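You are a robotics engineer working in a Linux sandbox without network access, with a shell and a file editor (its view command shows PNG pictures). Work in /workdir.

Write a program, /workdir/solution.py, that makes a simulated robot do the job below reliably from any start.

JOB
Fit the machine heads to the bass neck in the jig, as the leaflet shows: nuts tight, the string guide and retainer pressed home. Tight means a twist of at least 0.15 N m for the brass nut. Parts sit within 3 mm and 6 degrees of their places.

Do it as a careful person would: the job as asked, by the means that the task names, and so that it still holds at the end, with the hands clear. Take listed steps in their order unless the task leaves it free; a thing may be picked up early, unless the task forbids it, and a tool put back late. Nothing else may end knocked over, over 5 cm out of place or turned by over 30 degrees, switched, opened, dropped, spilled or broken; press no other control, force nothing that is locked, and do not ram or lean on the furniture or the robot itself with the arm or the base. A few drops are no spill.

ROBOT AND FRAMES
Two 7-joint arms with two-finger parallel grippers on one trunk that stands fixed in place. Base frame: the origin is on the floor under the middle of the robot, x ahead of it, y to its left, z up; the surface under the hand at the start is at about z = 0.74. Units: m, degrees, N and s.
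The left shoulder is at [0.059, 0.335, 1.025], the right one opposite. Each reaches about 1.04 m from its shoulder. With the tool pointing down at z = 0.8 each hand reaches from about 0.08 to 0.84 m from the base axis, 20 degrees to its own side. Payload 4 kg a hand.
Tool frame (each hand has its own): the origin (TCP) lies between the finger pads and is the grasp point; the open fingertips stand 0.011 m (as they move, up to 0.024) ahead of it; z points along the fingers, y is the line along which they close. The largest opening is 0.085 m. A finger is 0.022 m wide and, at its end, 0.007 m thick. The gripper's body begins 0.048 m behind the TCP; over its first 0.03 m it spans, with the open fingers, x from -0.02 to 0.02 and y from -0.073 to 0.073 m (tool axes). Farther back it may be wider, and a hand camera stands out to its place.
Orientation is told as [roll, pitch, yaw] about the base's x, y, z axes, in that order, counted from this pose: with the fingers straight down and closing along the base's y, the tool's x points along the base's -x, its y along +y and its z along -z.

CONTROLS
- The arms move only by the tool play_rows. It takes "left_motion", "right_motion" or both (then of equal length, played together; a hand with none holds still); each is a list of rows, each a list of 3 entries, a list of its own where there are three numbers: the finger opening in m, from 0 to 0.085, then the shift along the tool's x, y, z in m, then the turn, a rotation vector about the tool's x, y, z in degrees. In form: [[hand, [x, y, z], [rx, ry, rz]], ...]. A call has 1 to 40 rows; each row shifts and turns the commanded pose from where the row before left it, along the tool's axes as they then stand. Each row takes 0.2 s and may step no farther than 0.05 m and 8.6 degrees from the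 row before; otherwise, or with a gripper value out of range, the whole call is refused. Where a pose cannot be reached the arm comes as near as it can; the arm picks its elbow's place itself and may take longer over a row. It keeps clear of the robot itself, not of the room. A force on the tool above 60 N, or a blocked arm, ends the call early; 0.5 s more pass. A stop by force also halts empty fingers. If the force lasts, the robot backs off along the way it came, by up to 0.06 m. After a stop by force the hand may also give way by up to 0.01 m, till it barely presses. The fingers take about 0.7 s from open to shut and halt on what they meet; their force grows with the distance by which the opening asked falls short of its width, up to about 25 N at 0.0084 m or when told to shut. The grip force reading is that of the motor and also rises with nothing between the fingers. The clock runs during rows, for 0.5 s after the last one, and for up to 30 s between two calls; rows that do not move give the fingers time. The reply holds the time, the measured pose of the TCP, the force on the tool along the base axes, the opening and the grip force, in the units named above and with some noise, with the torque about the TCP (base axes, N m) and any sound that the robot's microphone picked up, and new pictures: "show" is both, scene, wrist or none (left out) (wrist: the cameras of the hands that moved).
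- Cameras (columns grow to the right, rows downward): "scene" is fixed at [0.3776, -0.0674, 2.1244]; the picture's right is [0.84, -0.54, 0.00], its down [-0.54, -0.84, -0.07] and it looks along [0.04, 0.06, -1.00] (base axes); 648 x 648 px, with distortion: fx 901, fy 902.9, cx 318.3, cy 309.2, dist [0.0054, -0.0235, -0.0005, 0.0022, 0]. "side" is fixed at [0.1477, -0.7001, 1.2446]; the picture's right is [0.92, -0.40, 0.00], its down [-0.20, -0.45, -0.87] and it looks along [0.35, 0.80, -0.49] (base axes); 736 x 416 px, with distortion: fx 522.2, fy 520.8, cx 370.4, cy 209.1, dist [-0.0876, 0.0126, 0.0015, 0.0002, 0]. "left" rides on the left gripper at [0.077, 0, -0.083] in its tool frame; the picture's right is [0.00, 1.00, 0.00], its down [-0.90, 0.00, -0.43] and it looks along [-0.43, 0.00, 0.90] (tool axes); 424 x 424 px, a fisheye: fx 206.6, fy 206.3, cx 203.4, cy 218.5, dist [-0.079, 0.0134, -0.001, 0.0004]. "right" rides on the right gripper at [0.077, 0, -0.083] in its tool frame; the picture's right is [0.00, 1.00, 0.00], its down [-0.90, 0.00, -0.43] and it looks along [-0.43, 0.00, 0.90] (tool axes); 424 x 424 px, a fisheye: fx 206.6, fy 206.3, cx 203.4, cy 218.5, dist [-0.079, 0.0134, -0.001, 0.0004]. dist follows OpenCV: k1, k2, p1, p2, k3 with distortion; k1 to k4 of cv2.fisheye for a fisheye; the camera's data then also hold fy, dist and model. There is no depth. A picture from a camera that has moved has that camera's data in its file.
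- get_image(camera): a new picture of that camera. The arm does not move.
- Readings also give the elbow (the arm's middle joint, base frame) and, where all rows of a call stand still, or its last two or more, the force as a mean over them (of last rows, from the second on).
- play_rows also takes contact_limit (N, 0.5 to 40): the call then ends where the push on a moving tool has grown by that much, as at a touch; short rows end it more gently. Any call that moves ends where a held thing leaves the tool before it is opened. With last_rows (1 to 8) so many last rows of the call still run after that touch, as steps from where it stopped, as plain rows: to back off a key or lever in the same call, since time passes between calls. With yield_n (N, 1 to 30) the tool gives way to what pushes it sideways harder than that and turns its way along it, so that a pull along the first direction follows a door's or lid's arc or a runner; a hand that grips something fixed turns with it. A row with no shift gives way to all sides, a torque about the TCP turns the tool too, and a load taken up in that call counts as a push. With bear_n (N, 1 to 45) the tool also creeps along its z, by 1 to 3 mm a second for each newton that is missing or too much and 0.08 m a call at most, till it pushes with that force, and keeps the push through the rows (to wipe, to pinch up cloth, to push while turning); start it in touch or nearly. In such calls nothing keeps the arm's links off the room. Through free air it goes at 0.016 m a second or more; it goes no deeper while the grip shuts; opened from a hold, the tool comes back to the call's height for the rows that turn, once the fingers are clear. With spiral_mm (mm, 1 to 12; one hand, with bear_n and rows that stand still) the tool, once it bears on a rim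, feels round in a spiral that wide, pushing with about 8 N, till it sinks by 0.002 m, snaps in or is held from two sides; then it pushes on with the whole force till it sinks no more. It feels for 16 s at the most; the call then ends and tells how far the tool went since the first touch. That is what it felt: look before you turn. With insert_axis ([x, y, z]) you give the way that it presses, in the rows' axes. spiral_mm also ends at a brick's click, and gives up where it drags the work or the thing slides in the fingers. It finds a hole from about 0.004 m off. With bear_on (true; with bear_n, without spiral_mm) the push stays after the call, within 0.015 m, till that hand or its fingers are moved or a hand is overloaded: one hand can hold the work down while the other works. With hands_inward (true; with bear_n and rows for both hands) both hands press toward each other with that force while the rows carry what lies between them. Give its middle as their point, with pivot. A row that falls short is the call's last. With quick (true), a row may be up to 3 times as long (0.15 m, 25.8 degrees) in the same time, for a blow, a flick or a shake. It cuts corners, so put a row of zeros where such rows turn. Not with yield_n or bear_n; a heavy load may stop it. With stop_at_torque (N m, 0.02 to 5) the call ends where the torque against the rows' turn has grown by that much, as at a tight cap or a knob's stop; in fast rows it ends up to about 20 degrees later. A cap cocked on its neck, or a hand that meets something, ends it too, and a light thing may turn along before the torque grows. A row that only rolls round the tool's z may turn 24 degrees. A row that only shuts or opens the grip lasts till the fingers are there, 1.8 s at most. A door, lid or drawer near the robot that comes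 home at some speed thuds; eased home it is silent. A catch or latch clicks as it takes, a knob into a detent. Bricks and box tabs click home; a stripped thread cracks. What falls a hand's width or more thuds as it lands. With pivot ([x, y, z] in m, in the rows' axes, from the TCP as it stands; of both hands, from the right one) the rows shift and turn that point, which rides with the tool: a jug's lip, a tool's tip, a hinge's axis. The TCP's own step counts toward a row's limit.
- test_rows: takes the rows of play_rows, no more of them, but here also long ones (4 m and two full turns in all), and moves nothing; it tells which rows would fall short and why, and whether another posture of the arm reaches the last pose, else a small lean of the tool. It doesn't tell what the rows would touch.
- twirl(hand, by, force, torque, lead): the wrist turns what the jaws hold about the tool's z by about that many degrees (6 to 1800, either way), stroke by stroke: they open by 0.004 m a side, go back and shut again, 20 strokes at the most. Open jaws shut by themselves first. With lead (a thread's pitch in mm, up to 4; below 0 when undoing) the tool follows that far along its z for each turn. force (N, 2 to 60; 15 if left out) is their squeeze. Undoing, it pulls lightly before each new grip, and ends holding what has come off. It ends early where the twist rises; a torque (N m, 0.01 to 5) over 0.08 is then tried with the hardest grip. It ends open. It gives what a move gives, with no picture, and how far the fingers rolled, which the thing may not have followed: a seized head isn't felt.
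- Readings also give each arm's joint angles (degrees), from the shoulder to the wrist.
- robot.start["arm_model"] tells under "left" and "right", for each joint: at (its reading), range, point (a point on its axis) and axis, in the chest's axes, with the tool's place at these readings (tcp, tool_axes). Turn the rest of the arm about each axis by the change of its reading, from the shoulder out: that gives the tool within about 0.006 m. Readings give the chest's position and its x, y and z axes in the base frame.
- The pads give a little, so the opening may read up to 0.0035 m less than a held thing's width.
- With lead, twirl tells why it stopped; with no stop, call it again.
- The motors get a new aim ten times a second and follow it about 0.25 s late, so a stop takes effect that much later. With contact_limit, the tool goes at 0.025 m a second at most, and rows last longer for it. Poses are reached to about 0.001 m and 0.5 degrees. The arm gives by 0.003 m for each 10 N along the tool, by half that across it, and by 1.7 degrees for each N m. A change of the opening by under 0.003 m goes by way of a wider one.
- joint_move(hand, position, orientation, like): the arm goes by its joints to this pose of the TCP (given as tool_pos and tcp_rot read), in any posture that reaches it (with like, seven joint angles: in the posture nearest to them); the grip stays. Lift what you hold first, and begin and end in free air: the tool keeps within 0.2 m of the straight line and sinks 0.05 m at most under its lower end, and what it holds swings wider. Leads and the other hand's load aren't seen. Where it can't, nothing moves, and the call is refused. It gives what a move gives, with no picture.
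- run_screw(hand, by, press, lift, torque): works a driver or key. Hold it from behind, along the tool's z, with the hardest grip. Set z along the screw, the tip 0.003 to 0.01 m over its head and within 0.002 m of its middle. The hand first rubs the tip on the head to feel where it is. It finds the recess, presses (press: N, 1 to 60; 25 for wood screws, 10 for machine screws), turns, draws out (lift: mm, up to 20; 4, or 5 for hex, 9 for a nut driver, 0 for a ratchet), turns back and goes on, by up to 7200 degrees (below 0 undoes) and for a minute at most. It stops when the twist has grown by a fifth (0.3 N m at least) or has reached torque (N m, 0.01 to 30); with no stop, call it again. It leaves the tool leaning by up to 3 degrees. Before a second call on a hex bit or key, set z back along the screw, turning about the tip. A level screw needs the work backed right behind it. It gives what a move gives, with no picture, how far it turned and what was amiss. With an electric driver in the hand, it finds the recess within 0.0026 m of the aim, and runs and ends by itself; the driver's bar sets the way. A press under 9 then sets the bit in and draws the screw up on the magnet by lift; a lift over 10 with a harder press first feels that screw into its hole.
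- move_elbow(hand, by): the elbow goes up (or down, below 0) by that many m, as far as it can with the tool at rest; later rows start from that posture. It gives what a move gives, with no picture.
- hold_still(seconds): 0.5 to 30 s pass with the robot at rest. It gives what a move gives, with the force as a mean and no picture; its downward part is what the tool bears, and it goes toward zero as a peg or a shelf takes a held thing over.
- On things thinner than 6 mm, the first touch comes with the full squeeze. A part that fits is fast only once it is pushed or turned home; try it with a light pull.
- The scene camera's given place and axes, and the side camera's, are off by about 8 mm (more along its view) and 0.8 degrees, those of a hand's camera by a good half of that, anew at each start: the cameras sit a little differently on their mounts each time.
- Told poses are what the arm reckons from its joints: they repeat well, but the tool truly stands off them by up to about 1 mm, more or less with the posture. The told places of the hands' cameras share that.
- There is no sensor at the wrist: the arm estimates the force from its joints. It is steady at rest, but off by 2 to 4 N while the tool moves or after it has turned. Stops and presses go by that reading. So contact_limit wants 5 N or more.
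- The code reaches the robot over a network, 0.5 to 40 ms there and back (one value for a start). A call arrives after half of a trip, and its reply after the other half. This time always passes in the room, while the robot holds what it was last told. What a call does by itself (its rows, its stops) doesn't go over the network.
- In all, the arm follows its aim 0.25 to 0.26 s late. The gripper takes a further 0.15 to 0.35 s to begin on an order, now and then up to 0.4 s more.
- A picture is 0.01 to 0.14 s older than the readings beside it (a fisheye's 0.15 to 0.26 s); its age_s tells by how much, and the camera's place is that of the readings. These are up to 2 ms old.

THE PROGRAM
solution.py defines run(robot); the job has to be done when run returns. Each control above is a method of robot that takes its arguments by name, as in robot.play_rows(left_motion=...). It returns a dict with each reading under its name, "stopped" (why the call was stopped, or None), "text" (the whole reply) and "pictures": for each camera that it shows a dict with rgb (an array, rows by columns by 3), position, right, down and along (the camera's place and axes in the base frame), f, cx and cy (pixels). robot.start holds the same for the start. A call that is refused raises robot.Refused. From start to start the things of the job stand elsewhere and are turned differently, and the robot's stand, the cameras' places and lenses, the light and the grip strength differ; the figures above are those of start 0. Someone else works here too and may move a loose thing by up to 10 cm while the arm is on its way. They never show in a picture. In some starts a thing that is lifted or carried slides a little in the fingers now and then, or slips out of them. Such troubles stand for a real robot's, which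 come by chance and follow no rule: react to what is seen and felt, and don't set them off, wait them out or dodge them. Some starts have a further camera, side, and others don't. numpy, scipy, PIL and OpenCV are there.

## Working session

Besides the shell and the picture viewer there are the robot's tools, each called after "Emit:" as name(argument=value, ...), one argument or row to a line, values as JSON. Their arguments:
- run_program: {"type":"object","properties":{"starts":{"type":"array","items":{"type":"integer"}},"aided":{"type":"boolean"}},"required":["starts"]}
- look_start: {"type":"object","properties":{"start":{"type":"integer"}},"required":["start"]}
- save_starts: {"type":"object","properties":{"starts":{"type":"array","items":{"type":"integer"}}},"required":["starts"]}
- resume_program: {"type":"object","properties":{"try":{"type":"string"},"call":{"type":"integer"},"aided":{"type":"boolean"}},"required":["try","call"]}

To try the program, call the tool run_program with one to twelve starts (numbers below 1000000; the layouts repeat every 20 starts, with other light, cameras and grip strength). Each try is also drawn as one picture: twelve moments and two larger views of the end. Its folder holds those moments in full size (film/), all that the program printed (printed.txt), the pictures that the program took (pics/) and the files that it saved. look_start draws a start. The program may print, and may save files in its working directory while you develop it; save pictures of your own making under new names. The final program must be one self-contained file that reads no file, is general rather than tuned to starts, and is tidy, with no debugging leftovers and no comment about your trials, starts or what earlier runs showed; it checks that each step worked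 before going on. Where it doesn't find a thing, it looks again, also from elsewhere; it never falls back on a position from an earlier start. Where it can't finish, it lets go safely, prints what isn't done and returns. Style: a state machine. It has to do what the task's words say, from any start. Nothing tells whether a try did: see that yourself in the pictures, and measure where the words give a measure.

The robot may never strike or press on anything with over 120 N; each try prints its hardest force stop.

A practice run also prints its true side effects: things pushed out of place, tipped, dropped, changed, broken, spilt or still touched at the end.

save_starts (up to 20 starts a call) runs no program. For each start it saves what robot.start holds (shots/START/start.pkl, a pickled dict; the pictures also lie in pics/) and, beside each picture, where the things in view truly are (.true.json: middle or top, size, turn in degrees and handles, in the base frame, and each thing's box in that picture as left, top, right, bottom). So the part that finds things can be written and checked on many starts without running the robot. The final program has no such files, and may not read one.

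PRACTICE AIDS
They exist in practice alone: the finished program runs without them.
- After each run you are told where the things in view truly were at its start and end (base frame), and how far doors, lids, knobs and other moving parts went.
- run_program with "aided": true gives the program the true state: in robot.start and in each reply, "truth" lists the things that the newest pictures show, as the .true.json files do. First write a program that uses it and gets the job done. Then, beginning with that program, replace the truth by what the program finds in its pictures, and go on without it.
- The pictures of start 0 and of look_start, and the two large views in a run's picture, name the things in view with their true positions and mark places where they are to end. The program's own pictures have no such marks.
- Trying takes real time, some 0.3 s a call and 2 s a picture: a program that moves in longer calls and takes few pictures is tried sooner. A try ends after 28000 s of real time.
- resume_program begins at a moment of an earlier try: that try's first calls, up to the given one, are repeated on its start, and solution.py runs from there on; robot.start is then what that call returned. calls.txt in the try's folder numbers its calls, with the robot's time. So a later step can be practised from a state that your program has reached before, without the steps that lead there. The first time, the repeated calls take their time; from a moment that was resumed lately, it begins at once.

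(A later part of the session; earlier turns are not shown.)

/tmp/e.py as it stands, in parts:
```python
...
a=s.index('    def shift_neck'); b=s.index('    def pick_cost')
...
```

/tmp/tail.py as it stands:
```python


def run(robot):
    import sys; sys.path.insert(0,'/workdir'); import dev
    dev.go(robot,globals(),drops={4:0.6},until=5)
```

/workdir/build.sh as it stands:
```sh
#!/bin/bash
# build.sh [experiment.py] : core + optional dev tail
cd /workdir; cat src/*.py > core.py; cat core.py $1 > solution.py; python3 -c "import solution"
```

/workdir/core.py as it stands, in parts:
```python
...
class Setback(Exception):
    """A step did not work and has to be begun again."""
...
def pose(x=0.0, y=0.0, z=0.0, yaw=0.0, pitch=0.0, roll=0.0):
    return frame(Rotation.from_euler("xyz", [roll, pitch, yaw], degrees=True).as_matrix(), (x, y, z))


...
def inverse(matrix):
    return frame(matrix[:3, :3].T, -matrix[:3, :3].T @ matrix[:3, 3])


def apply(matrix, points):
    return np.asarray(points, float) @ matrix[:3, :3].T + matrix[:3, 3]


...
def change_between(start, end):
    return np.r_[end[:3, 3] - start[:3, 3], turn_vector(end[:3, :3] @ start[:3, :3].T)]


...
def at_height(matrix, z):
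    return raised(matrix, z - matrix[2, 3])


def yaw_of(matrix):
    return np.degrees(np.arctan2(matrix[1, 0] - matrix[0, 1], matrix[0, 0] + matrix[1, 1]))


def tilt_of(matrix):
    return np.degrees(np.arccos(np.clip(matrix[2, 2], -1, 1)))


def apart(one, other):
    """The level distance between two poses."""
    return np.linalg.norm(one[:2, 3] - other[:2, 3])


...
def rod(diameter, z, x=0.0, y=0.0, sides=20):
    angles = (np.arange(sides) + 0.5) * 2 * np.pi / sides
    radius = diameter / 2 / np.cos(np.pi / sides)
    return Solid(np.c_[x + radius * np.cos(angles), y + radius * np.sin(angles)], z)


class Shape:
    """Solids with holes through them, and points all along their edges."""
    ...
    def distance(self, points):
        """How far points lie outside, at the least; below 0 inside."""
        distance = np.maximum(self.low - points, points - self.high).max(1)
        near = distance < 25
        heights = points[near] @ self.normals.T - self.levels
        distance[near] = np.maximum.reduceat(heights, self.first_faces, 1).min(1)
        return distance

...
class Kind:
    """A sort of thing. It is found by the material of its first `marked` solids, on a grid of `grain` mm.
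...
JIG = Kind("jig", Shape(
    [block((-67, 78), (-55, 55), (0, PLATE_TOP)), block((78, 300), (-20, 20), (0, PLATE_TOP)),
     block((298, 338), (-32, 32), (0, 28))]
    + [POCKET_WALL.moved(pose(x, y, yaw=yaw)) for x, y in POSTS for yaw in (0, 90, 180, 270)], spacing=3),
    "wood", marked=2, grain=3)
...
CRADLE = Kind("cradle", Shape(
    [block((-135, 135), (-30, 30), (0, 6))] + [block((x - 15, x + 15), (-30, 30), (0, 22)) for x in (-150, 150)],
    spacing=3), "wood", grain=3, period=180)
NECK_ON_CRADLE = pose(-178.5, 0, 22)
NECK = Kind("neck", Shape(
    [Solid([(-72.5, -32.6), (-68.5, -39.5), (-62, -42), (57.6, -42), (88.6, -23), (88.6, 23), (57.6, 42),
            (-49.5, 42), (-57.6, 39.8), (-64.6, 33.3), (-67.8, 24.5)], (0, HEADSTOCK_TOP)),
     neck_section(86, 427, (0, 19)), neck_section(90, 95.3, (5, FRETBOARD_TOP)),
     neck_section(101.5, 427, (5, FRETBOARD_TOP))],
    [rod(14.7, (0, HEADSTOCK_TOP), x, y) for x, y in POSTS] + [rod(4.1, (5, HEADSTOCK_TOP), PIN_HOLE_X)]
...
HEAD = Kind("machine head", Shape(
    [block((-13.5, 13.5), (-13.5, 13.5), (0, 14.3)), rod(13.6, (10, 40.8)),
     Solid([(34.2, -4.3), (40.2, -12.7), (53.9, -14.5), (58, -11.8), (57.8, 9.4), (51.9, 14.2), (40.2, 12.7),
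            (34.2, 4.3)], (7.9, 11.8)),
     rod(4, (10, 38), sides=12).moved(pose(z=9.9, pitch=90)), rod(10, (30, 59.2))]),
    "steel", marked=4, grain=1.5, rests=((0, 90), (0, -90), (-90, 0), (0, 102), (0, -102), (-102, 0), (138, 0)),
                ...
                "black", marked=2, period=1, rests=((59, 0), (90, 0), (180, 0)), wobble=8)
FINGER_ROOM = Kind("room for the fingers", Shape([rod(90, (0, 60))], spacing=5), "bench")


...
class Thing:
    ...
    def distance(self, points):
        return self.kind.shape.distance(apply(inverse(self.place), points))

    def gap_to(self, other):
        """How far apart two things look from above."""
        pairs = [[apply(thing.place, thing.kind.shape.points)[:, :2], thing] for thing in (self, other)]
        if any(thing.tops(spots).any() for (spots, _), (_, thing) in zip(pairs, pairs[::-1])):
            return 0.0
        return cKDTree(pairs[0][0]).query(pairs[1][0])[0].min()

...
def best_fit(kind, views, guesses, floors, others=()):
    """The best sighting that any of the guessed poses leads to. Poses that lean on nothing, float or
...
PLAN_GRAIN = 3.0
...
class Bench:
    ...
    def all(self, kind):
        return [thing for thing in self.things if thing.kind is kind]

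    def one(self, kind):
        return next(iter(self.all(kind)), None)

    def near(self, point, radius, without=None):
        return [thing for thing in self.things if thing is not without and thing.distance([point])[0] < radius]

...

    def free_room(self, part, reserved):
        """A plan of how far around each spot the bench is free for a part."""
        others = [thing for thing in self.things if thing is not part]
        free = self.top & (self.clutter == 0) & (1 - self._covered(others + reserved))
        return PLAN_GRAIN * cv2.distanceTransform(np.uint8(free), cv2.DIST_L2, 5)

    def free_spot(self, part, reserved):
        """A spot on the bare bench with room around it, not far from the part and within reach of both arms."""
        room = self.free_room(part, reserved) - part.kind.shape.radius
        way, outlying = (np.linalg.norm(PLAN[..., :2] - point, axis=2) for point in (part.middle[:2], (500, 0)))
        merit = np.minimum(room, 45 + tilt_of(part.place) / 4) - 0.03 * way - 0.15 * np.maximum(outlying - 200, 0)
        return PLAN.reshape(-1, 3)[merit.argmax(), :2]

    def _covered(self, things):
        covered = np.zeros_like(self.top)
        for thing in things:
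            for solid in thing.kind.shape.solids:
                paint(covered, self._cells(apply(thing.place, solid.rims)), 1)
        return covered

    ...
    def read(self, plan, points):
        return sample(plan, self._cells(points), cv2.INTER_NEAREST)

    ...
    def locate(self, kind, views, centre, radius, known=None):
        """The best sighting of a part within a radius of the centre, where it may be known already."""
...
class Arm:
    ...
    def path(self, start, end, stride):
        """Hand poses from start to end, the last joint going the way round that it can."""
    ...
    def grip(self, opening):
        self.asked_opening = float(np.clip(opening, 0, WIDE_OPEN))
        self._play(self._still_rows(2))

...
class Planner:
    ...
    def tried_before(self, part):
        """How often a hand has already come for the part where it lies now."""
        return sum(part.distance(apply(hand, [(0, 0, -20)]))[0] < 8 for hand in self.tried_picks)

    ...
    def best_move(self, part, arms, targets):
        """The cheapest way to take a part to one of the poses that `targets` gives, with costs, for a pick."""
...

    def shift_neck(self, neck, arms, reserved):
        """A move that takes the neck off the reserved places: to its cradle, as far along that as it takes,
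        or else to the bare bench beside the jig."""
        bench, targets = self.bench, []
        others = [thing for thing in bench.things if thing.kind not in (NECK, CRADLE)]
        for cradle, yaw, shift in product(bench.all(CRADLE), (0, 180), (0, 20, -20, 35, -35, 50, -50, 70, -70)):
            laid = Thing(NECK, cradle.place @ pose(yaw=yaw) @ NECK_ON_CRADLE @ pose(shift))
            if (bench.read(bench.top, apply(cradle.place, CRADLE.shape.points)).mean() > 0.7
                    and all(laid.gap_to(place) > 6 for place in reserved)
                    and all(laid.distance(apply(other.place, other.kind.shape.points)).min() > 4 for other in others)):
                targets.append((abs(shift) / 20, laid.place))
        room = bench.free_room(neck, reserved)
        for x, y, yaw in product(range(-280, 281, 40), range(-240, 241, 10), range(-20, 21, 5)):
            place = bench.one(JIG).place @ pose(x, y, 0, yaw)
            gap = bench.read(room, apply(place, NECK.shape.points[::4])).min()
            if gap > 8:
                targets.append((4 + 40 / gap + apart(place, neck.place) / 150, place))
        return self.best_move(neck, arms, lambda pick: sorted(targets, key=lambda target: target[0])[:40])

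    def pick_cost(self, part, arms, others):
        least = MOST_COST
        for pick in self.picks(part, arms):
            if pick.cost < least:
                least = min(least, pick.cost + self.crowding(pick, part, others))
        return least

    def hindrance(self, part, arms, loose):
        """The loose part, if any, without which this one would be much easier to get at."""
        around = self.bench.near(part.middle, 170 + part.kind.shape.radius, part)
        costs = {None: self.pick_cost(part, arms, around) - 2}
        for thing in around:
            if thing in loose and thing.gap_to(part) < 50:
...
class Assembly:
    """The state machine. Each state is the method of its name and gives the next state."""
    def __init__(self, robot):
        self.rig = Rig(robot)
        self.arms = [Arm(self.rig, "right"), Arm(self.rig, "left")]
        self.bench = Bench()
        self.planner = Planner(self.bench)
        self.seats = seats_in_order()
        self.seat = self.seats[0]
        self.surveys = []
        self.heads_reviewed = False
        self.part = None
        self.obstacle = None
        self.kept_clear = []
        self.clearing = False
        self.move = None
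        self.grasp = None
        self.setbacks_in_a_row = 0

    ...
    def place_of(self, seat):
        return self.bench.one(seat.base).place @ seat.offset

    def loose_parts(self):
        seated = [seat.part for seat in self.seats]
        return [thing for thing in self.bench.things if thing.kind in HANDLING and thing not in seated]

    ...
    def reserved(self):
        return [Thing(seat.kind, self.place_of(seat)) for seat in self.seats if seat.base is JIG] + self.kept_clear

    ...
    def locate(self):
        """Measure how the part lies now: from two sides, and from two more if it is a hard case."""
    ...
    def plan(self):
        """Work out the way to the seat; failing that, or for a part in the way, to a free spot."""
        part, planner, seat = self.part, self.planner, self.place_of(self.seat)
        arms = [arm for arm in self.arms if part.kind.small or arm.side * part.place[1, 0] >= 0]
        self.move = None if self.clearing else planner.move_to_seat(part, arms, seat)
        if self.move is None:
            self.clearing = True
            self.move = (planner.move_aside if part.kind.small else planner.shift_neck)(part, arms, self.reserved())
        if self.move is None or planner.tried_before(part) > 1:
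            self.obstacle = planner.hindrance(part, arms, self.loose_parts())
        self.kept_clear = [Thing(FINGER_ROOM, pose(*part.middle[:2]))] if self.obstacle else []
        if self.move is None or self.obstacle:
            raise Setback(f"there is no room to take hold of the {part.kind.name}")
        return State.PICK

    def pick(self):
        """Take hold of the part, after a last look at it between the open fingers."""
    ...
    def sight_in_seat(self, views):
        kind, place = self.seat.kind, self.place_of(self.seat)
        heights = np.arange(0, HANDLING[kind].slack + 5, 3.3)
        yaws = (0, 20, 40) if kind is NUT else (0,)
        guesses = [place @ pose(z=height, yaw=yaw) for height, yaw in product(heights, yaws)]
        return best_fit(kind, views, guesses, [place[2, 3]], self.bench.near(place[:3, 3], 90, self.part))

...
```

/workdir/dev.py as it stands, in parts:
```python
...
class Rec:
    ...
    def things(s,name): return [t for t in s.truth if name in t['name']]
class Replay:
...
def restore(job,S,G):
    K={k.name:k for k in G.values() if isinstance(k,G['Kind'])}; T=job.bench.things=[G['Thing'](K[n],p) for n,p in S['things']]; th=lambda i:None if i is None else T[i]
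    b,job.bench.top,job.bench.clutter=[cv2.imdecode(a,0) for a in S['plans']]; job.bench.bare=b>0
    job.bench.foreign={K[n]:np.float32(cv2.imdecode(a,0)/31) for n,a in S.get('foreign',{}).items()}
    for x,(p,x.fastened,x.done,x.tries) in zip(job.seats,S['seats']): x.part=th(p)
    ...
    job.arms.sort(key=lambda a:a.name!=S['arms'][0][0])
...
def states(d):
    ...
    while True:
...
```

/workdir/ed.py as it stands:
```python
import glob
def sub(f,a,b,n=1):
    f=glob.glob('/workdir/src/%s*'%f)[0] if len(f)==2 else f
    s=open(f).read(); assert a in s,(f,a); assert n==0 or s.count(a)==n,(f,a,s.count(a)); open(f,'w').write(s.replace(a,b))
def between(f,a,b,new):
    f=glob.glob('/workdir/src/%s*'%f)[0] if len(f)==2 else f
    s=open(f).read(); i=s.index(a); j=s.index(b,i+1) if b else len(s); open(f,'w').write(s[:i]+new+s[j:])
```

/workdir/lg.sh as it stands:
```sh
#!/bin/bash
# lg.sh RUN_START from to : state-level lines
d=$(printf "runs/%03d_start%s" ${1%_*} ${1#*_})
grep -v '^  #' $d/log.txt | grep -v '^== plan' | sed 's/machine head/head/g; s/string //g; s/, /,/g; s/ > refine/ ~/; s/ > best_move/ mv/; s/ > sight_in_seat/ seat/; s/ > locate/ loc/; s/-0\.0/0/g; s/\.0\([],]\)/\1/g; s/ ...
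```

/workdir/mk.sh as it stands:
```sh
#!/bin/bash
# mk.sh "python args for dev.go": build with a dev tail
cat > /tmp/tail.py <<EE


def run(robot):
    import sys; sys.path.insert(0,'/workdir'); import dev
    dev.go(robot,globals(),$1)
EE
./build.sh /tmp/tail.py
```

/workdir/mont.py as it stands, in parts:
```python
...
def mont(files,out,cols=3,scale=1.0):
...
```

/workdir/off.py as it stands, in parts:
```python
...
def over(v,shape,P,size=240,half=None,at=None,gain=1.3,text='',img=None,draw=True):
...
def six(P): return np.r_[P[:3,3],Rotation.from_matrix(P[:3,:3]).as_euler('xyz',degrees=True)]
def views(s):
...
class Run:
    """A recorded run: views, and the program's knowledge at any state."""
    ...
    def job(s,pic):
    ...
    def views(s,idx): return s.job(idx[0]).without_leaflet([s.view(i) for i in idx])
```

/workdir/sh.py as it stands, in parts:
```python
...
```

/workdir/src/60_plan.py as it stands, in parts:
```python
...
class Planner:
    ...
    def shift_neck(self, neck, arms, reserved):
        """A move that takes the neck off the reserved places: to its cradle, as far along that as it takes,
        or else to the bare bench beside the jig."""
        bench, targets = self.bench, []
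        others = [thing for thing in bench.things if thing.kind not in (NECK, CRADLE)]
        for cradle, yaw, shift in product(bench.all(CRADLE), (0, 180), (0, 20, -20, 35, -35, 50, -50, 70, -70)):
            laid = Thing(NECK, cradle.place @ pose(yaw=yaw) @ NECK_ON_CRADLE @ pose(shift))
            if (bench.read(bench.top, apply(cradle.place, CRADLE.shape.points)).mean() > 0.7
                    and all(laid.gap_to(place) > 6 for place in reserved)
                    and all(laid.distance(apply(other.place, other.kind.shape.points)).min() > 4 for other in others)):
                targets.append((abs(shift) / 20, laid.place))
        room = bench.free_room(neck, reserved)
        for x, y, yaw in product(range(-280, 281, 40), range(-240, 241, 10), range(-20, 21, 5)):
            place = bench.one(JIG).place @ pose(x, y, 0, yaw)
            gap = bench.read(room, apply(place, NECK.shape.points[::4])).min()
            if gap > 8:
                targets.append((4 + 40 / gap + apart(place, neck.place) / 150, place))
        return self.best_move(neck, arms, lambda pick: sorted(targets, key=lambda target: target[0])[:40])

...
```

View /workdir/v/m.png

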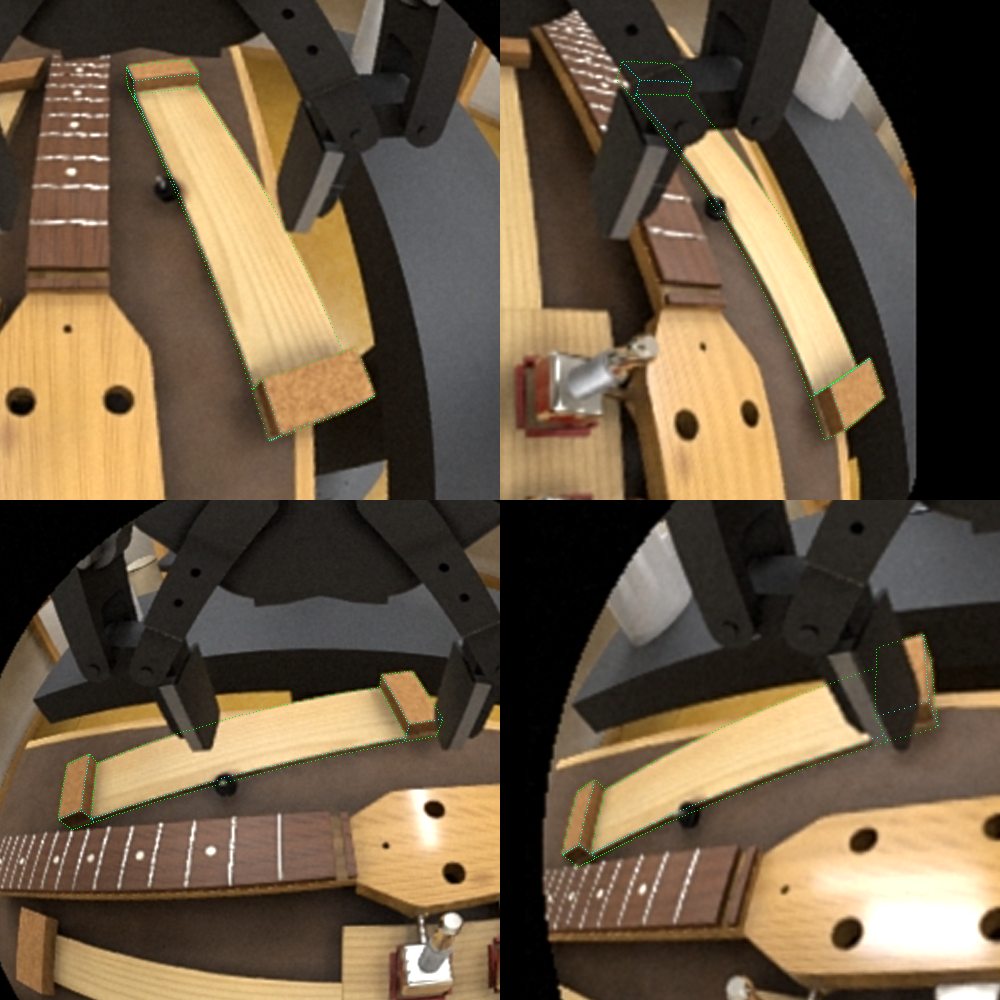

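```bash
cd /workdir && sed -i 's/CRADLE.shape.points)).mean() > 0.7/CRADLE.shape.points)).mean() > 0.9/' src/60_plan.py && ./build.sh && cat > /tmp/a.py <<'E'
import sys; sys.path.insert(0,'/workdir')
from off import *
import glob,dev,core
R=Run('44_103'); j=R.job(98); b=j.bench
b.one(CRADLE).place=pose(293.9,-84.5,0,106.5)
t=time.time(); m=j.planner.shift_neck(b.one(NECK),[a for a in j.arms if a.name=='right'],j.reserved()); print(time.time()-t, m and (m.cost,six(m.target),m.pick.grip.point,m.pick.opening))
for d in sorted(glob.glob('runs/03[24]_start2*')):
    S=[S for S in dev.states(d) if S['state']=='locate'][0]
    j=Assembly(dev.Replay(d)); dev.restore(j,S,vars(core)); b=j.bench; n=b.one(NECK)
    u=n.place@inverse(NECK_ON_CRADLE); b.one(CRADLE).place=pose(*u[:2,3],yaw=yaw_of(u))
    arms=[a for a in j.arms if a.side*n.place[1,0]>=0]
    out=[]
    for kc in ([],[Thing(FINGER_ROOM,at_height(n.place@pose(-30,60),0))]):
        m=j.planner.shift_neck(n,arms,j.reserved()+kc); out.append(m and '%.1f %s'%(m.cost,six(inverse(n.place)@m.target)[[0,1,2,5]].round()))
    print(d[-3:],round(u[2,3],1),round(tilt_of(u),1),'%.2f'%b.read(b.top, apply(u, CRADLE.shape.points)).mean(),out)
E
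python3 /tmp/a.py
```

```text
1.1802077293395996 None
205 -0.1 0.0 1.00 ['0.3 [ 0. -0.  0.  0.]', None]
206 0.0 0.0 1.00 ['0.2 [ 0.  0. -0. -0.]', None]
210 -0.0 0.0 1.00 ['0.4 [-0. -0.  0.  0.]', None]
211 -0.0 0.0 1.00 ['0.3 [ 0. -0.  0.  0.]', None]
212 -0.1 0.0 1.00 ['0.3 [ 0. -0.  0.  0.]', None]
213 -0.0 0.0 1.00 ['0.3 [-0. -0.  0.  0.]', None]
200 -0.0 0.0 1.00 ['0.3 [-0.  0.  0.  0.]', None]
201 0.0 0.0 1.00 ['0.3 [ 0.  0. -0. -0.]', None]
203 -0.0 0.0 1.00 ['0.3 [ 0.  0.  0. -0.]', None]
208 -0.0 0.0 1.00 ['0.3 [-0. -0.  0. -0.]', None]
209 -0.0 0.0 1.00 ['0.3 [-0. -0.  0. -0.]', None]
214 -0.0 0.0 1.00 ['0.4 [ 0. -0.  0.  0.]', None]
215 -0.1 0.0 1.00 ['0.3 [ 0. -0.  0.  0.]', None]
217 0.0 0.0 1.00 ['0.2 [-0. -0. -0. -0.]', None]
218 -0.0 0.0 1.00 ['0.2 [ 0. -0.  0.  0.]', None]
219 0.0 0.0 1.00 ['1.4 [20.  0. -0.  0.]', None]
```

```bash
cd /workdir && cat > /tmp/a.py <<'E'
import sys; sys.path.insert(0,'/workdir')
from off import *
import glob,dev,core
def show(j):
    b=j.bench; n=b.one(NECK); room=b.free_room(n,j.reserved())
    im=np.stack([np.minimum(room*6,255),b._covered([n])*120+b.clutter*1.5,b._covered([t for t in b.things if t is not n]+j.reserved())*200+(1-b.top)*60],-1).astype(np.uint8)
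    return im
R=Run('44_103'); j=R.job(98); j.bench.one(CRADLE).place=pose(293.9,-84.5,0,106.5); ims=[show(j)]
for d in sorted(glob.glob('runs/03[24]_start2*'))[:3]:
    S=[S for S in dev.states(d) if S['state']=='locate'][0]
    j=Assembly(dev.Replay(d)); dev.restore(j,S,vars(core)); b=j.bench; n=b.one(NECK)
    u=n.place@inverse(NECK_ON_CRADLE); b.one(CRADLE).place=pose(*u[:2,3],yaw=yaw_of(u)); ims.append(show(j))
mont(ims,'v/m.png',4,1.3)
E
python3 /tmp/a.py
```

```text
(no output)
```

View /workdir/v/m.png

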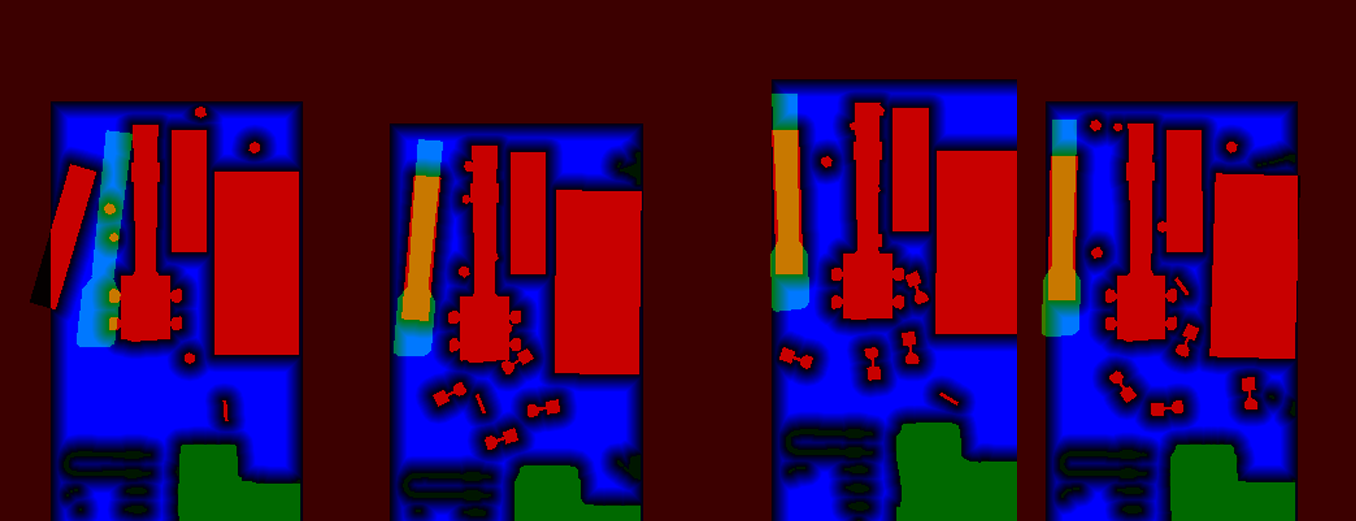

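```bash
cd /workdir && cat > /tmp/e.py <<'E'
from ed import *
sub('25','''FINGER_ROOM = Kind("room for the fingers", Shape([rod(90, (0, 60))], spacing=5), "bench")
''','')
between('40','    def free_room','        way, outlying','''    def free_room(self, things):
        """A plan of how far around each spot the bench is free of clutter and of some things."""
        free = self.top & (self.clutter == 0) & (1 - self._covered(things))
        return PLAN_GRAIN * cv2.distanceTransform(np.uint8(free), cv2.DIST_L2, 5)

    def free_spot(self, part, reserved):
        """A spot on the bare bench with room around it, not far from the part and within reach of both arms."""
        others = [thing for thing in self.things if thing is not part]
        room = self.free_room(others + reserved) - part.kind.shape.radius
''')
between('60','    def shift_neck','    def pick_cost','''    def shift_neck(self, neck, arms, reserved):
        """A move that takes the neck off the reserved places: to its cradle, or else to the bench."""
        targets = list(self.places_on_cradle(reserved)) or list(self.places_on_bench(neck, reserved))
        targets.sort(key=lambda target: target[0])
        return self.best_move(neck, arms, lambda pick: targets[:30])

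    def places_on_cradle(self, reserved):
        """Places for the neck along its cradle, with costs; none if the cradle overhangs the bench."""
        cradle = self.bench.one(CRADLE)
        if not cradle or self.bench.read(self.bench.top, apply(cradle.place, CRADLE.shape.points)).mean() < 0.9:
            return
        facing = cradle.place @ pose(yaw=180 * (cradle.place[:3, 0] @ self.bench.one(JIG).place[:3, 0] < 0))
        parts = [apply(thing.place, thing.kind.shape.points) for thing in self.bench.things if thing.kind.small]
        for shift in (0, 20, -20, 35, -35, 50, -50, 70, -70):
            neck = Thing(NECK, facing @ NECK_ON_CRADLE @ pose(shift))
            gaps = np.array([neck.gap_to(place) for place in reserved])
            if gaps.min() > 6 and all(neck.distance(points).min() > 3 for points in parts):
                yield abs(shift) / 20 + np.sum(20 / gaps), neck.place

    def places_on_bench(self, neck, reserved):
        """Free places for the neck near where it lies, with costs. What it is thought to cover does not count."""
        others = [thing for thing in self.bench.things
                  if thing is not neck and (not thing.kind.small or neck.gap_to(thing) > 0)]
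        room = self.bench.free_room(others + reserved)
        for x, y, yaw in product(range(-200, 121, 40), range(-200, 201, 8), range(-24, 25, 2)):
            place = pose(*neck.place[:2, 3], yaw=yaw_of(neck.place)) @ pose(x, y, yaw=yaw)
            gap = self.bench.read(room, apply(place, NECK.shape.points[::4])).min()
            if gap > 4:
                yield 40 / gap + apart(place, neck.place) / 100, place

''')
sub('70','''        self.kept_clear = []
''','''        self.hindered = None
''')
sub('70','''        return [Thing(seat.kind, self.place_of(seat)) for seat in self.seats if seat.base is JIG] + self.kept_clear''',
'''        """What must stay free: the seats in the jig, and the part for which room is being made."""
        seats = [Thing(seat.kind, self.place_of(seat)) for seat in self.seats if seat.base is JIG]
        return seats + [part for part in self.loose_parts() if part is self.hindered and part is not self.part]''')
between('70','        if self.move is None or planner.tried_before(part) > 1:','            raise Setback(f"there is no room','''        if self.move is None or planner.tried_before(part) > 1 and part is not self.hindered:
            self.obstacle = planner.hindrance(part, arms, self.loose_parts())
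            self.hindered = part if self.obstacle else self.hindered
        if self.move is None or self.obstacle:
''')
E
python3 - < /tmp/e.py && ./build.sh && cat > /tmp/a.py <<'E'
import sys; sys.path.insert(0,'/workdir')
from off import *
import glob,dev,core
R=Run('44_103'); j=R.job(98); b=j.bench
b.one(CRADLE).place=pose(293.9,-84.5,0,106.5)
t=time.time(); m=j.planner.shift_neck(b.one(NECK),[a for a in j.arms if a.name=='right'],j.reserved()); print(time.time()-t, m and (m.cost,six(m.target),m.pick.grip.point,m.pick.opening))
for d in sorted(glob.glob('runs/03[24]_start2*')):
    S=[S for S in dev.states(d) if S['state']=='locate'][0]
    j=Assembly(dev.Replay(d)); dev.restore(j,S,vars(core)); b=j.bench; n=b.one(NECK)
    u=n.place@inverse(NECK_ON_CRADLE); b.one(CRADLE).place=pose(*u[:2,3],yaw=yaw_of(u))
    arms=[a for a in j.arms if a.side*n.place[1,0]>=0]
    out=[]
    for kc in ([],[Thing(HEAD,at_height(n.place@pose(-40,60,0,180),0))]):
        m=j.planner.shift_neck(n,arms,j.reserved()+kc); out.append(m and '%.1f %s'%(m.cost,six(inverse(n.place)@m.target)[[0,1,2,5]].round()))
    print(d[-3:],out)
E
python3 /tmp/a.py
```

```text
1.5645740032196045 (np.float64(6.69841298881755), array([336.24, 174.72,   0.  ,   0.  ,   0.  , -79.36]), (188, 0, 15), 71.5)
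205 ['2.0 [ 0. -0.  0.  0.]', '5.5 [50. -0.  0.  0.]']
206 ['1.4 [ 0.  0. -0. -0.]', '5.0 [50.  0. -0. -0.]']
210 ['1.5 [-0. -0.  0.  0.]', '5.1 [50. -0.  0.  0.]']
211 ['3.3 [ 0. -0.  0.  0.]', '6.5 [50. -0.  0.  0.]']
212 ['1.6 [ 0. -0.  0.  0.]', '5.1 [50. -0.  0.  0.]']
213 ['1.4 [-0. -0.  0.  0.]', '5.0 [50. -0.  0.  0.]']
200 ['3.2 [-0.  0.  0.  0.]', '6.2 [50.  0.  0.  0.]']
201 ['2.3 [ 0.  0. -0. -0.]', '5.5 [50.  0. -0. -0.]']
203 ['2.0 [ 0.  0.  0. -0.]', '5.6 [50.  0.  0. -0.]']
208 ['1.9 [-0. -0.  0. -0.]', '5.5 [50. -0.  0. -0.]']
209 ['2.1 [-0. -0.  0. -0.]', '5.4 [50. -0.  0. -0.]']
214 ['1.7 [ 0. -0.  0.  0.]', '5.3 [50. -0.  0.  0.]']
215 ['1.7 [ 0. -0.  0.  0.]', '5.1 [50. -0.  0.  0.]']
217 ['1.7 [-0. -0. -0. -0.]', '5.2 [50. -0. -0. -0.]']
218 ['1.3 [ 0. -0.  0.  0.]', '4.8 [50. -0.  0.  0.]']
219 ['4.0 [35.  0. -0.  0.]', '6.6 [35.  0. -0.  0.]']
```

```bash
cd /workdir && ./mk.sh "resume=('/workdir/runs/044_start103',303)" && sed -n '300,305p' runs/044_start103/calls.txt | cut -c1-100
```

```text
300 529.2 s play_rows
301 530.1 s play_rows
302 531.6 s play_rows
303 532.5 s play_rows
304 534.9 s play_rows
305 534.9 s get_image
```

Emit:
resume_program(
  try="044_start103",
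  call=303,
  aided=true,
)

```text
start 103: the program ran to its end; ended at 1353 s after 582 calls; force stops 0; side effects: none; picture: runs/045_start103/film.png
truly, at the start (base frame, m): machine head middle [0.328, 0.325, 0.77], turned 19.0 degrees; machine head middle [0.449, 0.195, 0.77], turned -50.0 degrees; machine head middle [0.503, 0.321, 0.77], turned 137.0 degrees; machine head middle [0.56, 0.176, 0.77], turned -94.0 degrees; bass neck middle [0.331, -0.079, 0.774], turned -87.0 degrees; washer middle [0.606, -0.07, 0.758], turned -90.0 degrees; washer middle [0.606, -0.124, 0.758], turned -90.0 degrees; washer middle [0.606, -0.178, 0.758], turned -90.0 degrees; washer middle [0.606, -0.232, 0.758], turned -90.0 degrees; brass nut middle [0.487, -0.004, 0.756], turned -164.0 degrees; brass nut middle [0.736, -0.291, 0.744], turned 66.0 degrees; brass nut middle [0.402, -0.149, 0.744], turned -69.0 degrees; brass nut middle [0.612, -0.372, 0.744], turned -5.0 degrees; white string guide middle [0.669, 0.316, 0.745], turned 176.0 degrees; black string retainer middle [0.49, -0.309, 0.75], turned -100.0 degrees; green parts board middle [0.585, -0.19, 0.748], turned -90.0 degrees
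truly, at the end (base frame, m): machine head middle [0.44, 0.115, 0.78], turned -89.0 degrees; machine head middle [0.531, 0.114, 0.782], turned 90.0 degrees; machine head middle [0.439, 0.051, 0.782], turned -91.0 degrees; machine head middle [0.531, 0.051, 0.782], turned 90.0 degrees; bass neck middle [0.483, -0.097, 0.787], turned -90.0 degrees; washer middle [0.606, -0.07, 0.758], turned -90.0 degrees; washer middle [0.606, -0.124, 0.758], turned -90.0 degrees; washer middle [0.606, -0.178, 0.758], turned -90.0 degrees; washer middle [0.606, -0.232, 0.758], turned -90.0 degrees; brass nut middle [0.586, 0.195, 0.744], turned -120.0 degrees; brass nut middle [0.736, -0.291, 0.744], turned 66.0 degrees; brass nut middle [0.403, -0.15, 0.744], turned -69.0 degrees; brass nut middle [0.612, -0.372, 0.744], turned -5.0 degrees; white string guide middle [0.669, 0.316, 0.745], turned 176.0 degrees; black string retainer middle [0.335, -0.08, 0.752], turned -75.0 degrees; black power plug middle [0.462, 0.536, 0.746], turned -90.0 degrees
done 4 of 15; setbacks 12
```

```bash
cd /workdir && ./lg.sh 45_103 1 '$' 150 | grep -v "^SAY\|^== recover" | head -100
```

```text
== search neck4 neck #0 pic0 532s
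 > find_large neck [377.8,99,8.4,-83.3,11.1] 0.41=0.80*0.73 err[-0.1,1.7,0.6] t11
 > find_large cradle [294.4,-84.6,0,106.4,0] 0.47=0.58*0.80
== review neck4 neck #8 pic4 543s
== locate neck4 neck #8 pic4 543s
 loc neck [377.7,98.9,8.5,-83.4,11.5] 0.59=0.81*0.72 err[-0.5,1.6,0.5] t11
 mv right cost 2.1/6.4 w48/72 [393.7,-88.4,36.9,-83.4,11.5] -> [371.3,-10.1,28.2,-79.4,0]
== pick neck4 neck #12 pic6 561s
 ~ neck [378.7,98.5,8.5,-83.3,11.5] 0.26=0.34*0.75 err[0.7,1.2,0.5] t11 d[1.1,-0.4,0,0,0,0]
== set_aside neck4 neck #20 pic7 579s
== search neck4 neck #24 pic7 593s
 > find_large neck [335.7,174.7,1.6,-79,1.2] 0.54=0.88*0.72 err[-0.6,1,-0.1] t1
 > find_large cradle [294.5,-84.8,0,-73.5,0] 0.54=0.68*0.79
== review neck4 neck #32 pic11 604s
== check head0 head #32 pic11 604s
 seat head [508.6,51,12,0.1,0] 0.41=0.67*0.61 err[-0.4,0,-0.3] t0 off[-0.3,-0.7,0,0,0,0.2]
== check head1 head #36 pic13 621s
 seat head [508.5,114.2,12,0.5,0] 0.40=0.66*0.61 err[-0.5,-0.6,-0.3] t0 off[-0.6,-1.4,0,0,0,0.6]
== check head2 head #40 pic15 625s
 seat head [461.8,50.3,13.3,179.4,5.7] 0.33=0.60*0.64 err[1,-0.2,-0.3] t6 off[0.8,-1.4,1.3,-0.4,-5.7,-0.5]
== check head3 head #44 pic17 630s
 seat head [463.1,114.5,12,172.9,0] 0.20=0.59*0.34 err[5.3,1.3,1.7] t18 off[2,-1.2,0,0,0,-7]
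== locate neck4 neck #48 pic19 634s
 loc neck [335.6,174.6,1.2,-79,1.4] 0.59=0.88*0.79 err[-0.6,1,0] t1
 mv right cost 0.3/0.4 w48/72 [371.5,-9.3,30.9,-79,1.4] -> [484.7,-104.3,56.7,-90.1,0]
== pick neck4 neck #52 pic21 639s
 ~ neck [336.4,174.3,1.2,-79.1,1.4] 0.28=0.38*0.74 err[-0.2,0.6,0] t1 d[0.8,-0.3,0,0,0,-0.1]
== fit neck4 neck #65 pic22 658s
 ~ neck [484.2,84.9,102,-90,0.6] 0.59=0.75*0.78 err[-1,1.7,-0.2] t1 d[-0.6,1.7,-1,0.1,-0.6,0.1]
 ~ jig [484.8,83.5,0,-90.1,0] 0.22=0.27*0.80 d[-0.2,-0.2,0,0,0,0]
!! fit Setback('the neck does not go into its seat')
== search neck4 neck #145 pic24 764s
 > find_large neck [337.2,174,1.6,-79.2,1.3] 0.55=0.88*0.73 err[-0.5,1.2,0] t1
 > find_large cradle [294.4,-84.6,0,-73.5,0] 0.54=0.68*0.80
== review neck4 neck #153 pic28 774s
== check head0 head #153 pic28 774s
 seat head [508.6,50.6,12,0.3,0] 0.41=0.65*0.62 err[-0.4,-0.3,-0.3] t0 off[-0.2,-0.9,0,0,0,0.4]
== check head1 head #157 pic30 792s
 seat head [508.7,114.3,12,0.4,0] 0.41=0.65*0.63 err[-0.3,-0.5,-0.3] t0 off[-0.1,-1.2,0,0,0,0.5]
== check head2 head #161 pic32 796s
 seat head [461.5,50.4,12,179.2,0] 0.31=0.59*0.59 err[0.5,-1.3,-0.3] t0 off[0.7,-1.2,0,0,0,-0.7]
== check head3 head #165 pic34 800s
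 seat head [463.2,114.1,12,178,0] 0.21=0.54*0.38 err[3.2,-1.1,1.7] t11 off[2.3,-1.4,0,0,0,-1.9]
 seat head [463,114.2,12,179.3,0] 0.20=0.55*0.36 err[3,-1.5,1.7] t11 off[2.1,-1.3,0,0,0,-0.6]
== locate neck4 neck #173 pic38 810s
 loc neck [336.9,173.6,1.1,-79.2,1.2] 0.59=0.86*0.80 err[-1,0.8,-0.9] t1
 mv right cost 1.9/1.9 w48/72 [372,-10.5,30.1,-79.2,1.2] -> [484.5,-104.5,56.7,-90.1,0]
== pick neck4 neck #177 pic40 814s
 ~ neck [337.9,173.3,1.1,-79.2,1.2] 0.30=0.40*0.76 err[0,0.5,-0.9] t1 d[0.9,-0.3,0,0,0,0]
== fit neck4 neck #188 pic41 832s
 ~ neck [484.7,84.7,102,-90.1,0.3] 0.60=0.75*0.80 err[-0.6,2.6,0.5] t0 d[0.3,1.8,-0.2,-0.2,-0.1,-0.2]
 ~ jig [485,83.5,0,-90.1,0] 0.22=0.26*0.84 d[0.1,0,0,0,0,0]
!! fit Setback('the neck does not go into its seat')
== search neck4 neck #287 pic43 953s
 > find_large neck [337.2,171.8,1.4,-79,1.3] 0.54=0.88*0.73 err[-1,1.2,0] t1
 > find_large cradle [294.3,-84.8,0,106.4,0] 0.54=0.68*0.78
== review neck4 neck #295 pic47 964s
== check head0 head #295 pic47 964s
 seat head [508.6,50.8,12,0.2,0] 0.41=0.66*0.62 err[-0.4,-0.1,-0.3] t0 off[-0.3,-0.7,0,0,0,0.3]
== check head1 head #299 pic49 981s
 seat head [508.5,114,12,0.7,0] 0.40=0.65*0.61 err[-0.5,-0.7,-0.3] t0 off[-0.5,-1.5,0,0,0,0.8]
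== check head2 head #303 pic51 985s
 seat head [461.4,50.7,12,179.5,0] 0.35=0.60*0.62 err[0.4,-1.1,-0.3] t0 off[0.5,-0.9,0,0,0,-0.4]
== check head3 head #307 pic53 989s
 seat head [463.1,114.5,12,179.2,0] 0.21=0.56*0.37 err[3.1,-1.2,1.7] t11 off[2.1,-1,0,0,0,-0.7]
== locate neck4 neck #311 pic55 993s
 loc neck [336.9,171.7,1.5,-78.9,1.3] 0.59=0.88*0.79 err[-1.1,1,-0.1] t1
 mv right cost 2.1/2.2 w48/72 [376.4,-29.9,31.2,-78.9,1.3] -> [484.6,-122.5,56.7,-90.1,0]
== pick neck4 neck #315 pic57 998s
 ~ neck [337.6,171.3,1.5,-79,1.3] 0.00=0.00*0.72 err[-0.6,0.6,-0.1] t1 d[0.7,-0.4,0,0,0,-0.1]
== fit neck4 neck #326 pic58 1015s
 ~ neck [483.7,84.3,103.4,-90.1,0.2] 0.59=0.74*0.80 err[-0.5,2.1,0.2] t0 d[-0.2,1.5,-0.8,-0.1,-0.2,-0.1]
 ~ jig [485,83.5,0,-90.1,0] 0.21=0.26*0.83 d[0.1,0,0,0,0,0]
!! fit Setback('the neck does not go into its seat')
== search neck4 neck #408 pic60 1121s
 > find_large neck [338,169.3,1.3,-78.8,1.6] 0.42=0.89*0.67 err[-0.6,1.8,0.8] t1
 > find_large cradle [294.5,-84.8,0,106.4,0] 0.55=0.69*0.80
== review neck4 neck #416 pic64 1132s
== check head0 head #416 pic64 1132s
 seat head [508.2,50.3,12,0.4,0] 0.38=0.64*0.61 err[-0.8,-0.6,-0.3] t0 off[-0.8,-1.2,0,0,0,0.5]
== check head1 head #420 pic66 1144s
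 seat head [508.7,114.1,12,0.5,0] 0.38=0.63*0.60 err[-0.3,-0.7,-0.3] t0 off[-0.4,-1.4,0,0,0,0.6]
== check head2 head #424 pic68 1148s
 seat head [461.5,49.8,12,179.1,0] 0.33=0.58*0.61 err[0.5,-0.9,-0.3] t0 off[0.5,-1.8,0,0,0,-0.8]
== check head3 head #428 pic70 1153s
 seat head [462.9,114.3,12,-178.6,0] 0.20=0.53*0.38 err[2.9,-2.2,1.7] t11 off[1.8,-1.3,0,0,0,1.5]
== locate neck4 neck #432 pic72 1157s
 loc neck [337.8,169.3,1.3,-78.8,1.4] 0.60=0.88*0.81 err[-1,1.7,0] t1
 mv right cost 3.6/3.7 w48/72 [377.6,-32.2,31.4,-78.8,1.4] -> [484.7,-122.5,56.7,-90.1,0]
== pick neck4 neck #436 pic74 1161s
 ~ neck [338.7,169.5,1.3,-78.9,1.4] 0.00=0.00*0.74 err[-0.3,1.9,0] t1 d[0.9,0.3,0,0,0,-0.1]
== fit neck4 neck #449 pic75 1180s
 ~ neck [484.8,84.5,101,-90.2,0.4] 0.61=0.76*0.81 err[-0.9,2.3,-0.7] t0 d[0.2,0.7,-0.3,0,-0.4,0]
 ~ jig [485,83.6,0,-90.1,0] 0.22=0.26*0.82 d[-0.1,0.1,0,0,0,0]
== check neck4 neck #523 pic77 1269s
 seat neck [484.3,82.1,42.5,-90.5,2.3] 0.53=0.78*0.68 err[-0.1,1.5,0.8] t2 off[-0.7,-1.5,14.5,2.3,0,-0.4]
 seat neck [484.2,82.1,42.4,-90.3,2.4] 0.50=0.73*0.69 err[0.3,1.5,0.6] t2 off[-0.7,-1.5,14.4,2.4,0,-0.2]
!! check Setback('the neck does not sit right')
== review neck4 neck #533 pic81 1282s
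== locate neck4 neck #533 pic81 1282s
```

```bash
cd /workdir; ./lg.sh 45_103 1 '$' 150 | grep -v "^SAY\|^== recover" | sed -n '101,110p'; grep -h "sight_in_seat machine head" runs/0[23]*/log.txt runs/04*/log.txt | sed 's/.*\] \([0-9.]*\)=\([0-9.-]*\)\*\([0-9.]*\) err.* t\([0-9]*\) off.*/\3 \1 t\4/' | sort -n | head -40 | tr '\n' ';'; grep -h "sight_in_seat machine head" runs/0[23]*/log.txt runs/04*/log.txt | wc -l; cat > /tmp/a.py <<'E'
import sys; sys.path.insert(0,'/workdir')
from off import *
R=Run('45_103'); ims=[]
for idx in ([17,18],[34,35],[53,54]):
    j=R.job(idx[0]); vs=R.views(idx); j.seat=j.seats[3]; j.part=j.seat.part; P=j.place_of(j.seat)
    s=j.sight_in_seat(vs); l=j.bench.locate(HEAD,vs,j.part.middle,8,j.part)
    g=best_fit(HEAD,vs,[P@pose(0,0,2.5,0,a,b) for a,b in((12,0),(-12,0),(0,12),(0,-12))],[12],j.bench.near(P[:3,3],90,j.part))
    for x in (s,l,g): print(change_between(P,x.place),'%.2f %.2f %.2f'%(x.score,x.match,x.belief))
    ims+=[over(v,HEAD.shape,x.place,300,at=(15,0,25),half=60) for v in vs for x in (s,g)]
mont(ims,'v/m.png',4,1)
E
python3 /tmp/a.py
```

```text
 loc neck [484.2,81.8,42.1,-90.3,2.3] 0.48=0.67*0.72 err[0.2,1.2,0.5] t2
 mv NONE
!! plan Setback('there is no room to take hold of the neck')
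== review neck4 neck #539 pic83 1290s
== locate neck4 neck #539 pic83 1290s
 loc neck [484,81.9,42,-90.4,2.2] 0.45=0.67*0.67 err[0,1.3,0.9] t2
 mv NONE
!! plan Setback('there is no room to take hold of the neck')
== review neck4 neck #545 pic85 1298s
== locate neck4 neck #545 pic85 1298s
 > sight_in_seat machine head [456.7,166.2,17.6,-179.2,2.6] -0.00=-0.01*0.22 err[-3.1, 63.3, 6.2] t0 off[-3.6, 1.2, 5.6, 1.1, 2.3, 0.8]; > sight_in_seat machine head [457.0,162.2,14.1,179.6,5.7] -0.00=-0.03*0.23 err[-1.7, 62.4, 3.3] t0 off[-3.3, -2.7, 2.2, -3.7, 4.3, -0.4];0.34 0.20 t18;0.36 0.20 t11;0.37 0.21 t11;0.38 0.20 t11;0.38 0.21 t11;0.47 0.30 t0;0.49 0.25 t0;0.49 0.30 t0;0.51 0.31 t0;0.51 0.35 t0;0.52 0.34 t0;0.53 0.28 t0;0.53 0.35 t0;0.54 0.32 t0;0.54 0.33 t0;0.54 0.33 t0;0.54 0.35 t0;0.55 0.33 t0;0.55 0.33 t0;0.55 0.33 t0;0.55 0.34 t0;0.55 0.34 t0;0.55 0.35 t0;0.55 0.36 t0;0.55 0.36 t0;0.55 0.36 t0;0.55 0.37 t0;0.55 0.39 t0;0.56 0.33 t0;0.56 0.35 t0;0.56 0.35 t0;0.56 0.35 t0;0.56 0.36 t0;0.56 0.37 t0;0.56 0.37 t0;0.56 0.37 t0;0.56 0.37 t0;0.56 0.37 t0;126
[ 2.04 -1.17  0.   -0.   -0.   -7.02] 0.20 0.34 1.00
[  3.59  -5.27   6.87  -4.08 -20.63 -11.85] 0.22 0.43 1.00
[  4.69  -3.38   3.75   0.5  -16.    -9.6 ] 0.25 0.49 0.85
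[ 2.35 -1.44  0.   -0.   -0.   -1.88] 0.21 0.38 1.00
[  2.36  -1.67   1.4    0.    -0.   178.76] 0.21 0.43 1.00
[  4.57  -1.05   3.85   0.71 -13.17  -1.19] 0.28 0.54 0.85
[ 2.05 -1.04  0.01 -0.   -0.   -0.66] 0.21 0.37 1.00
[  2.22  -1.41   2.07   0.    -0.   179.06] 0.21 0.43 1.00
[  4.39  -0.81   4.25   0.57 -13.11  -1.19] 0.28 0.53 0.85
```

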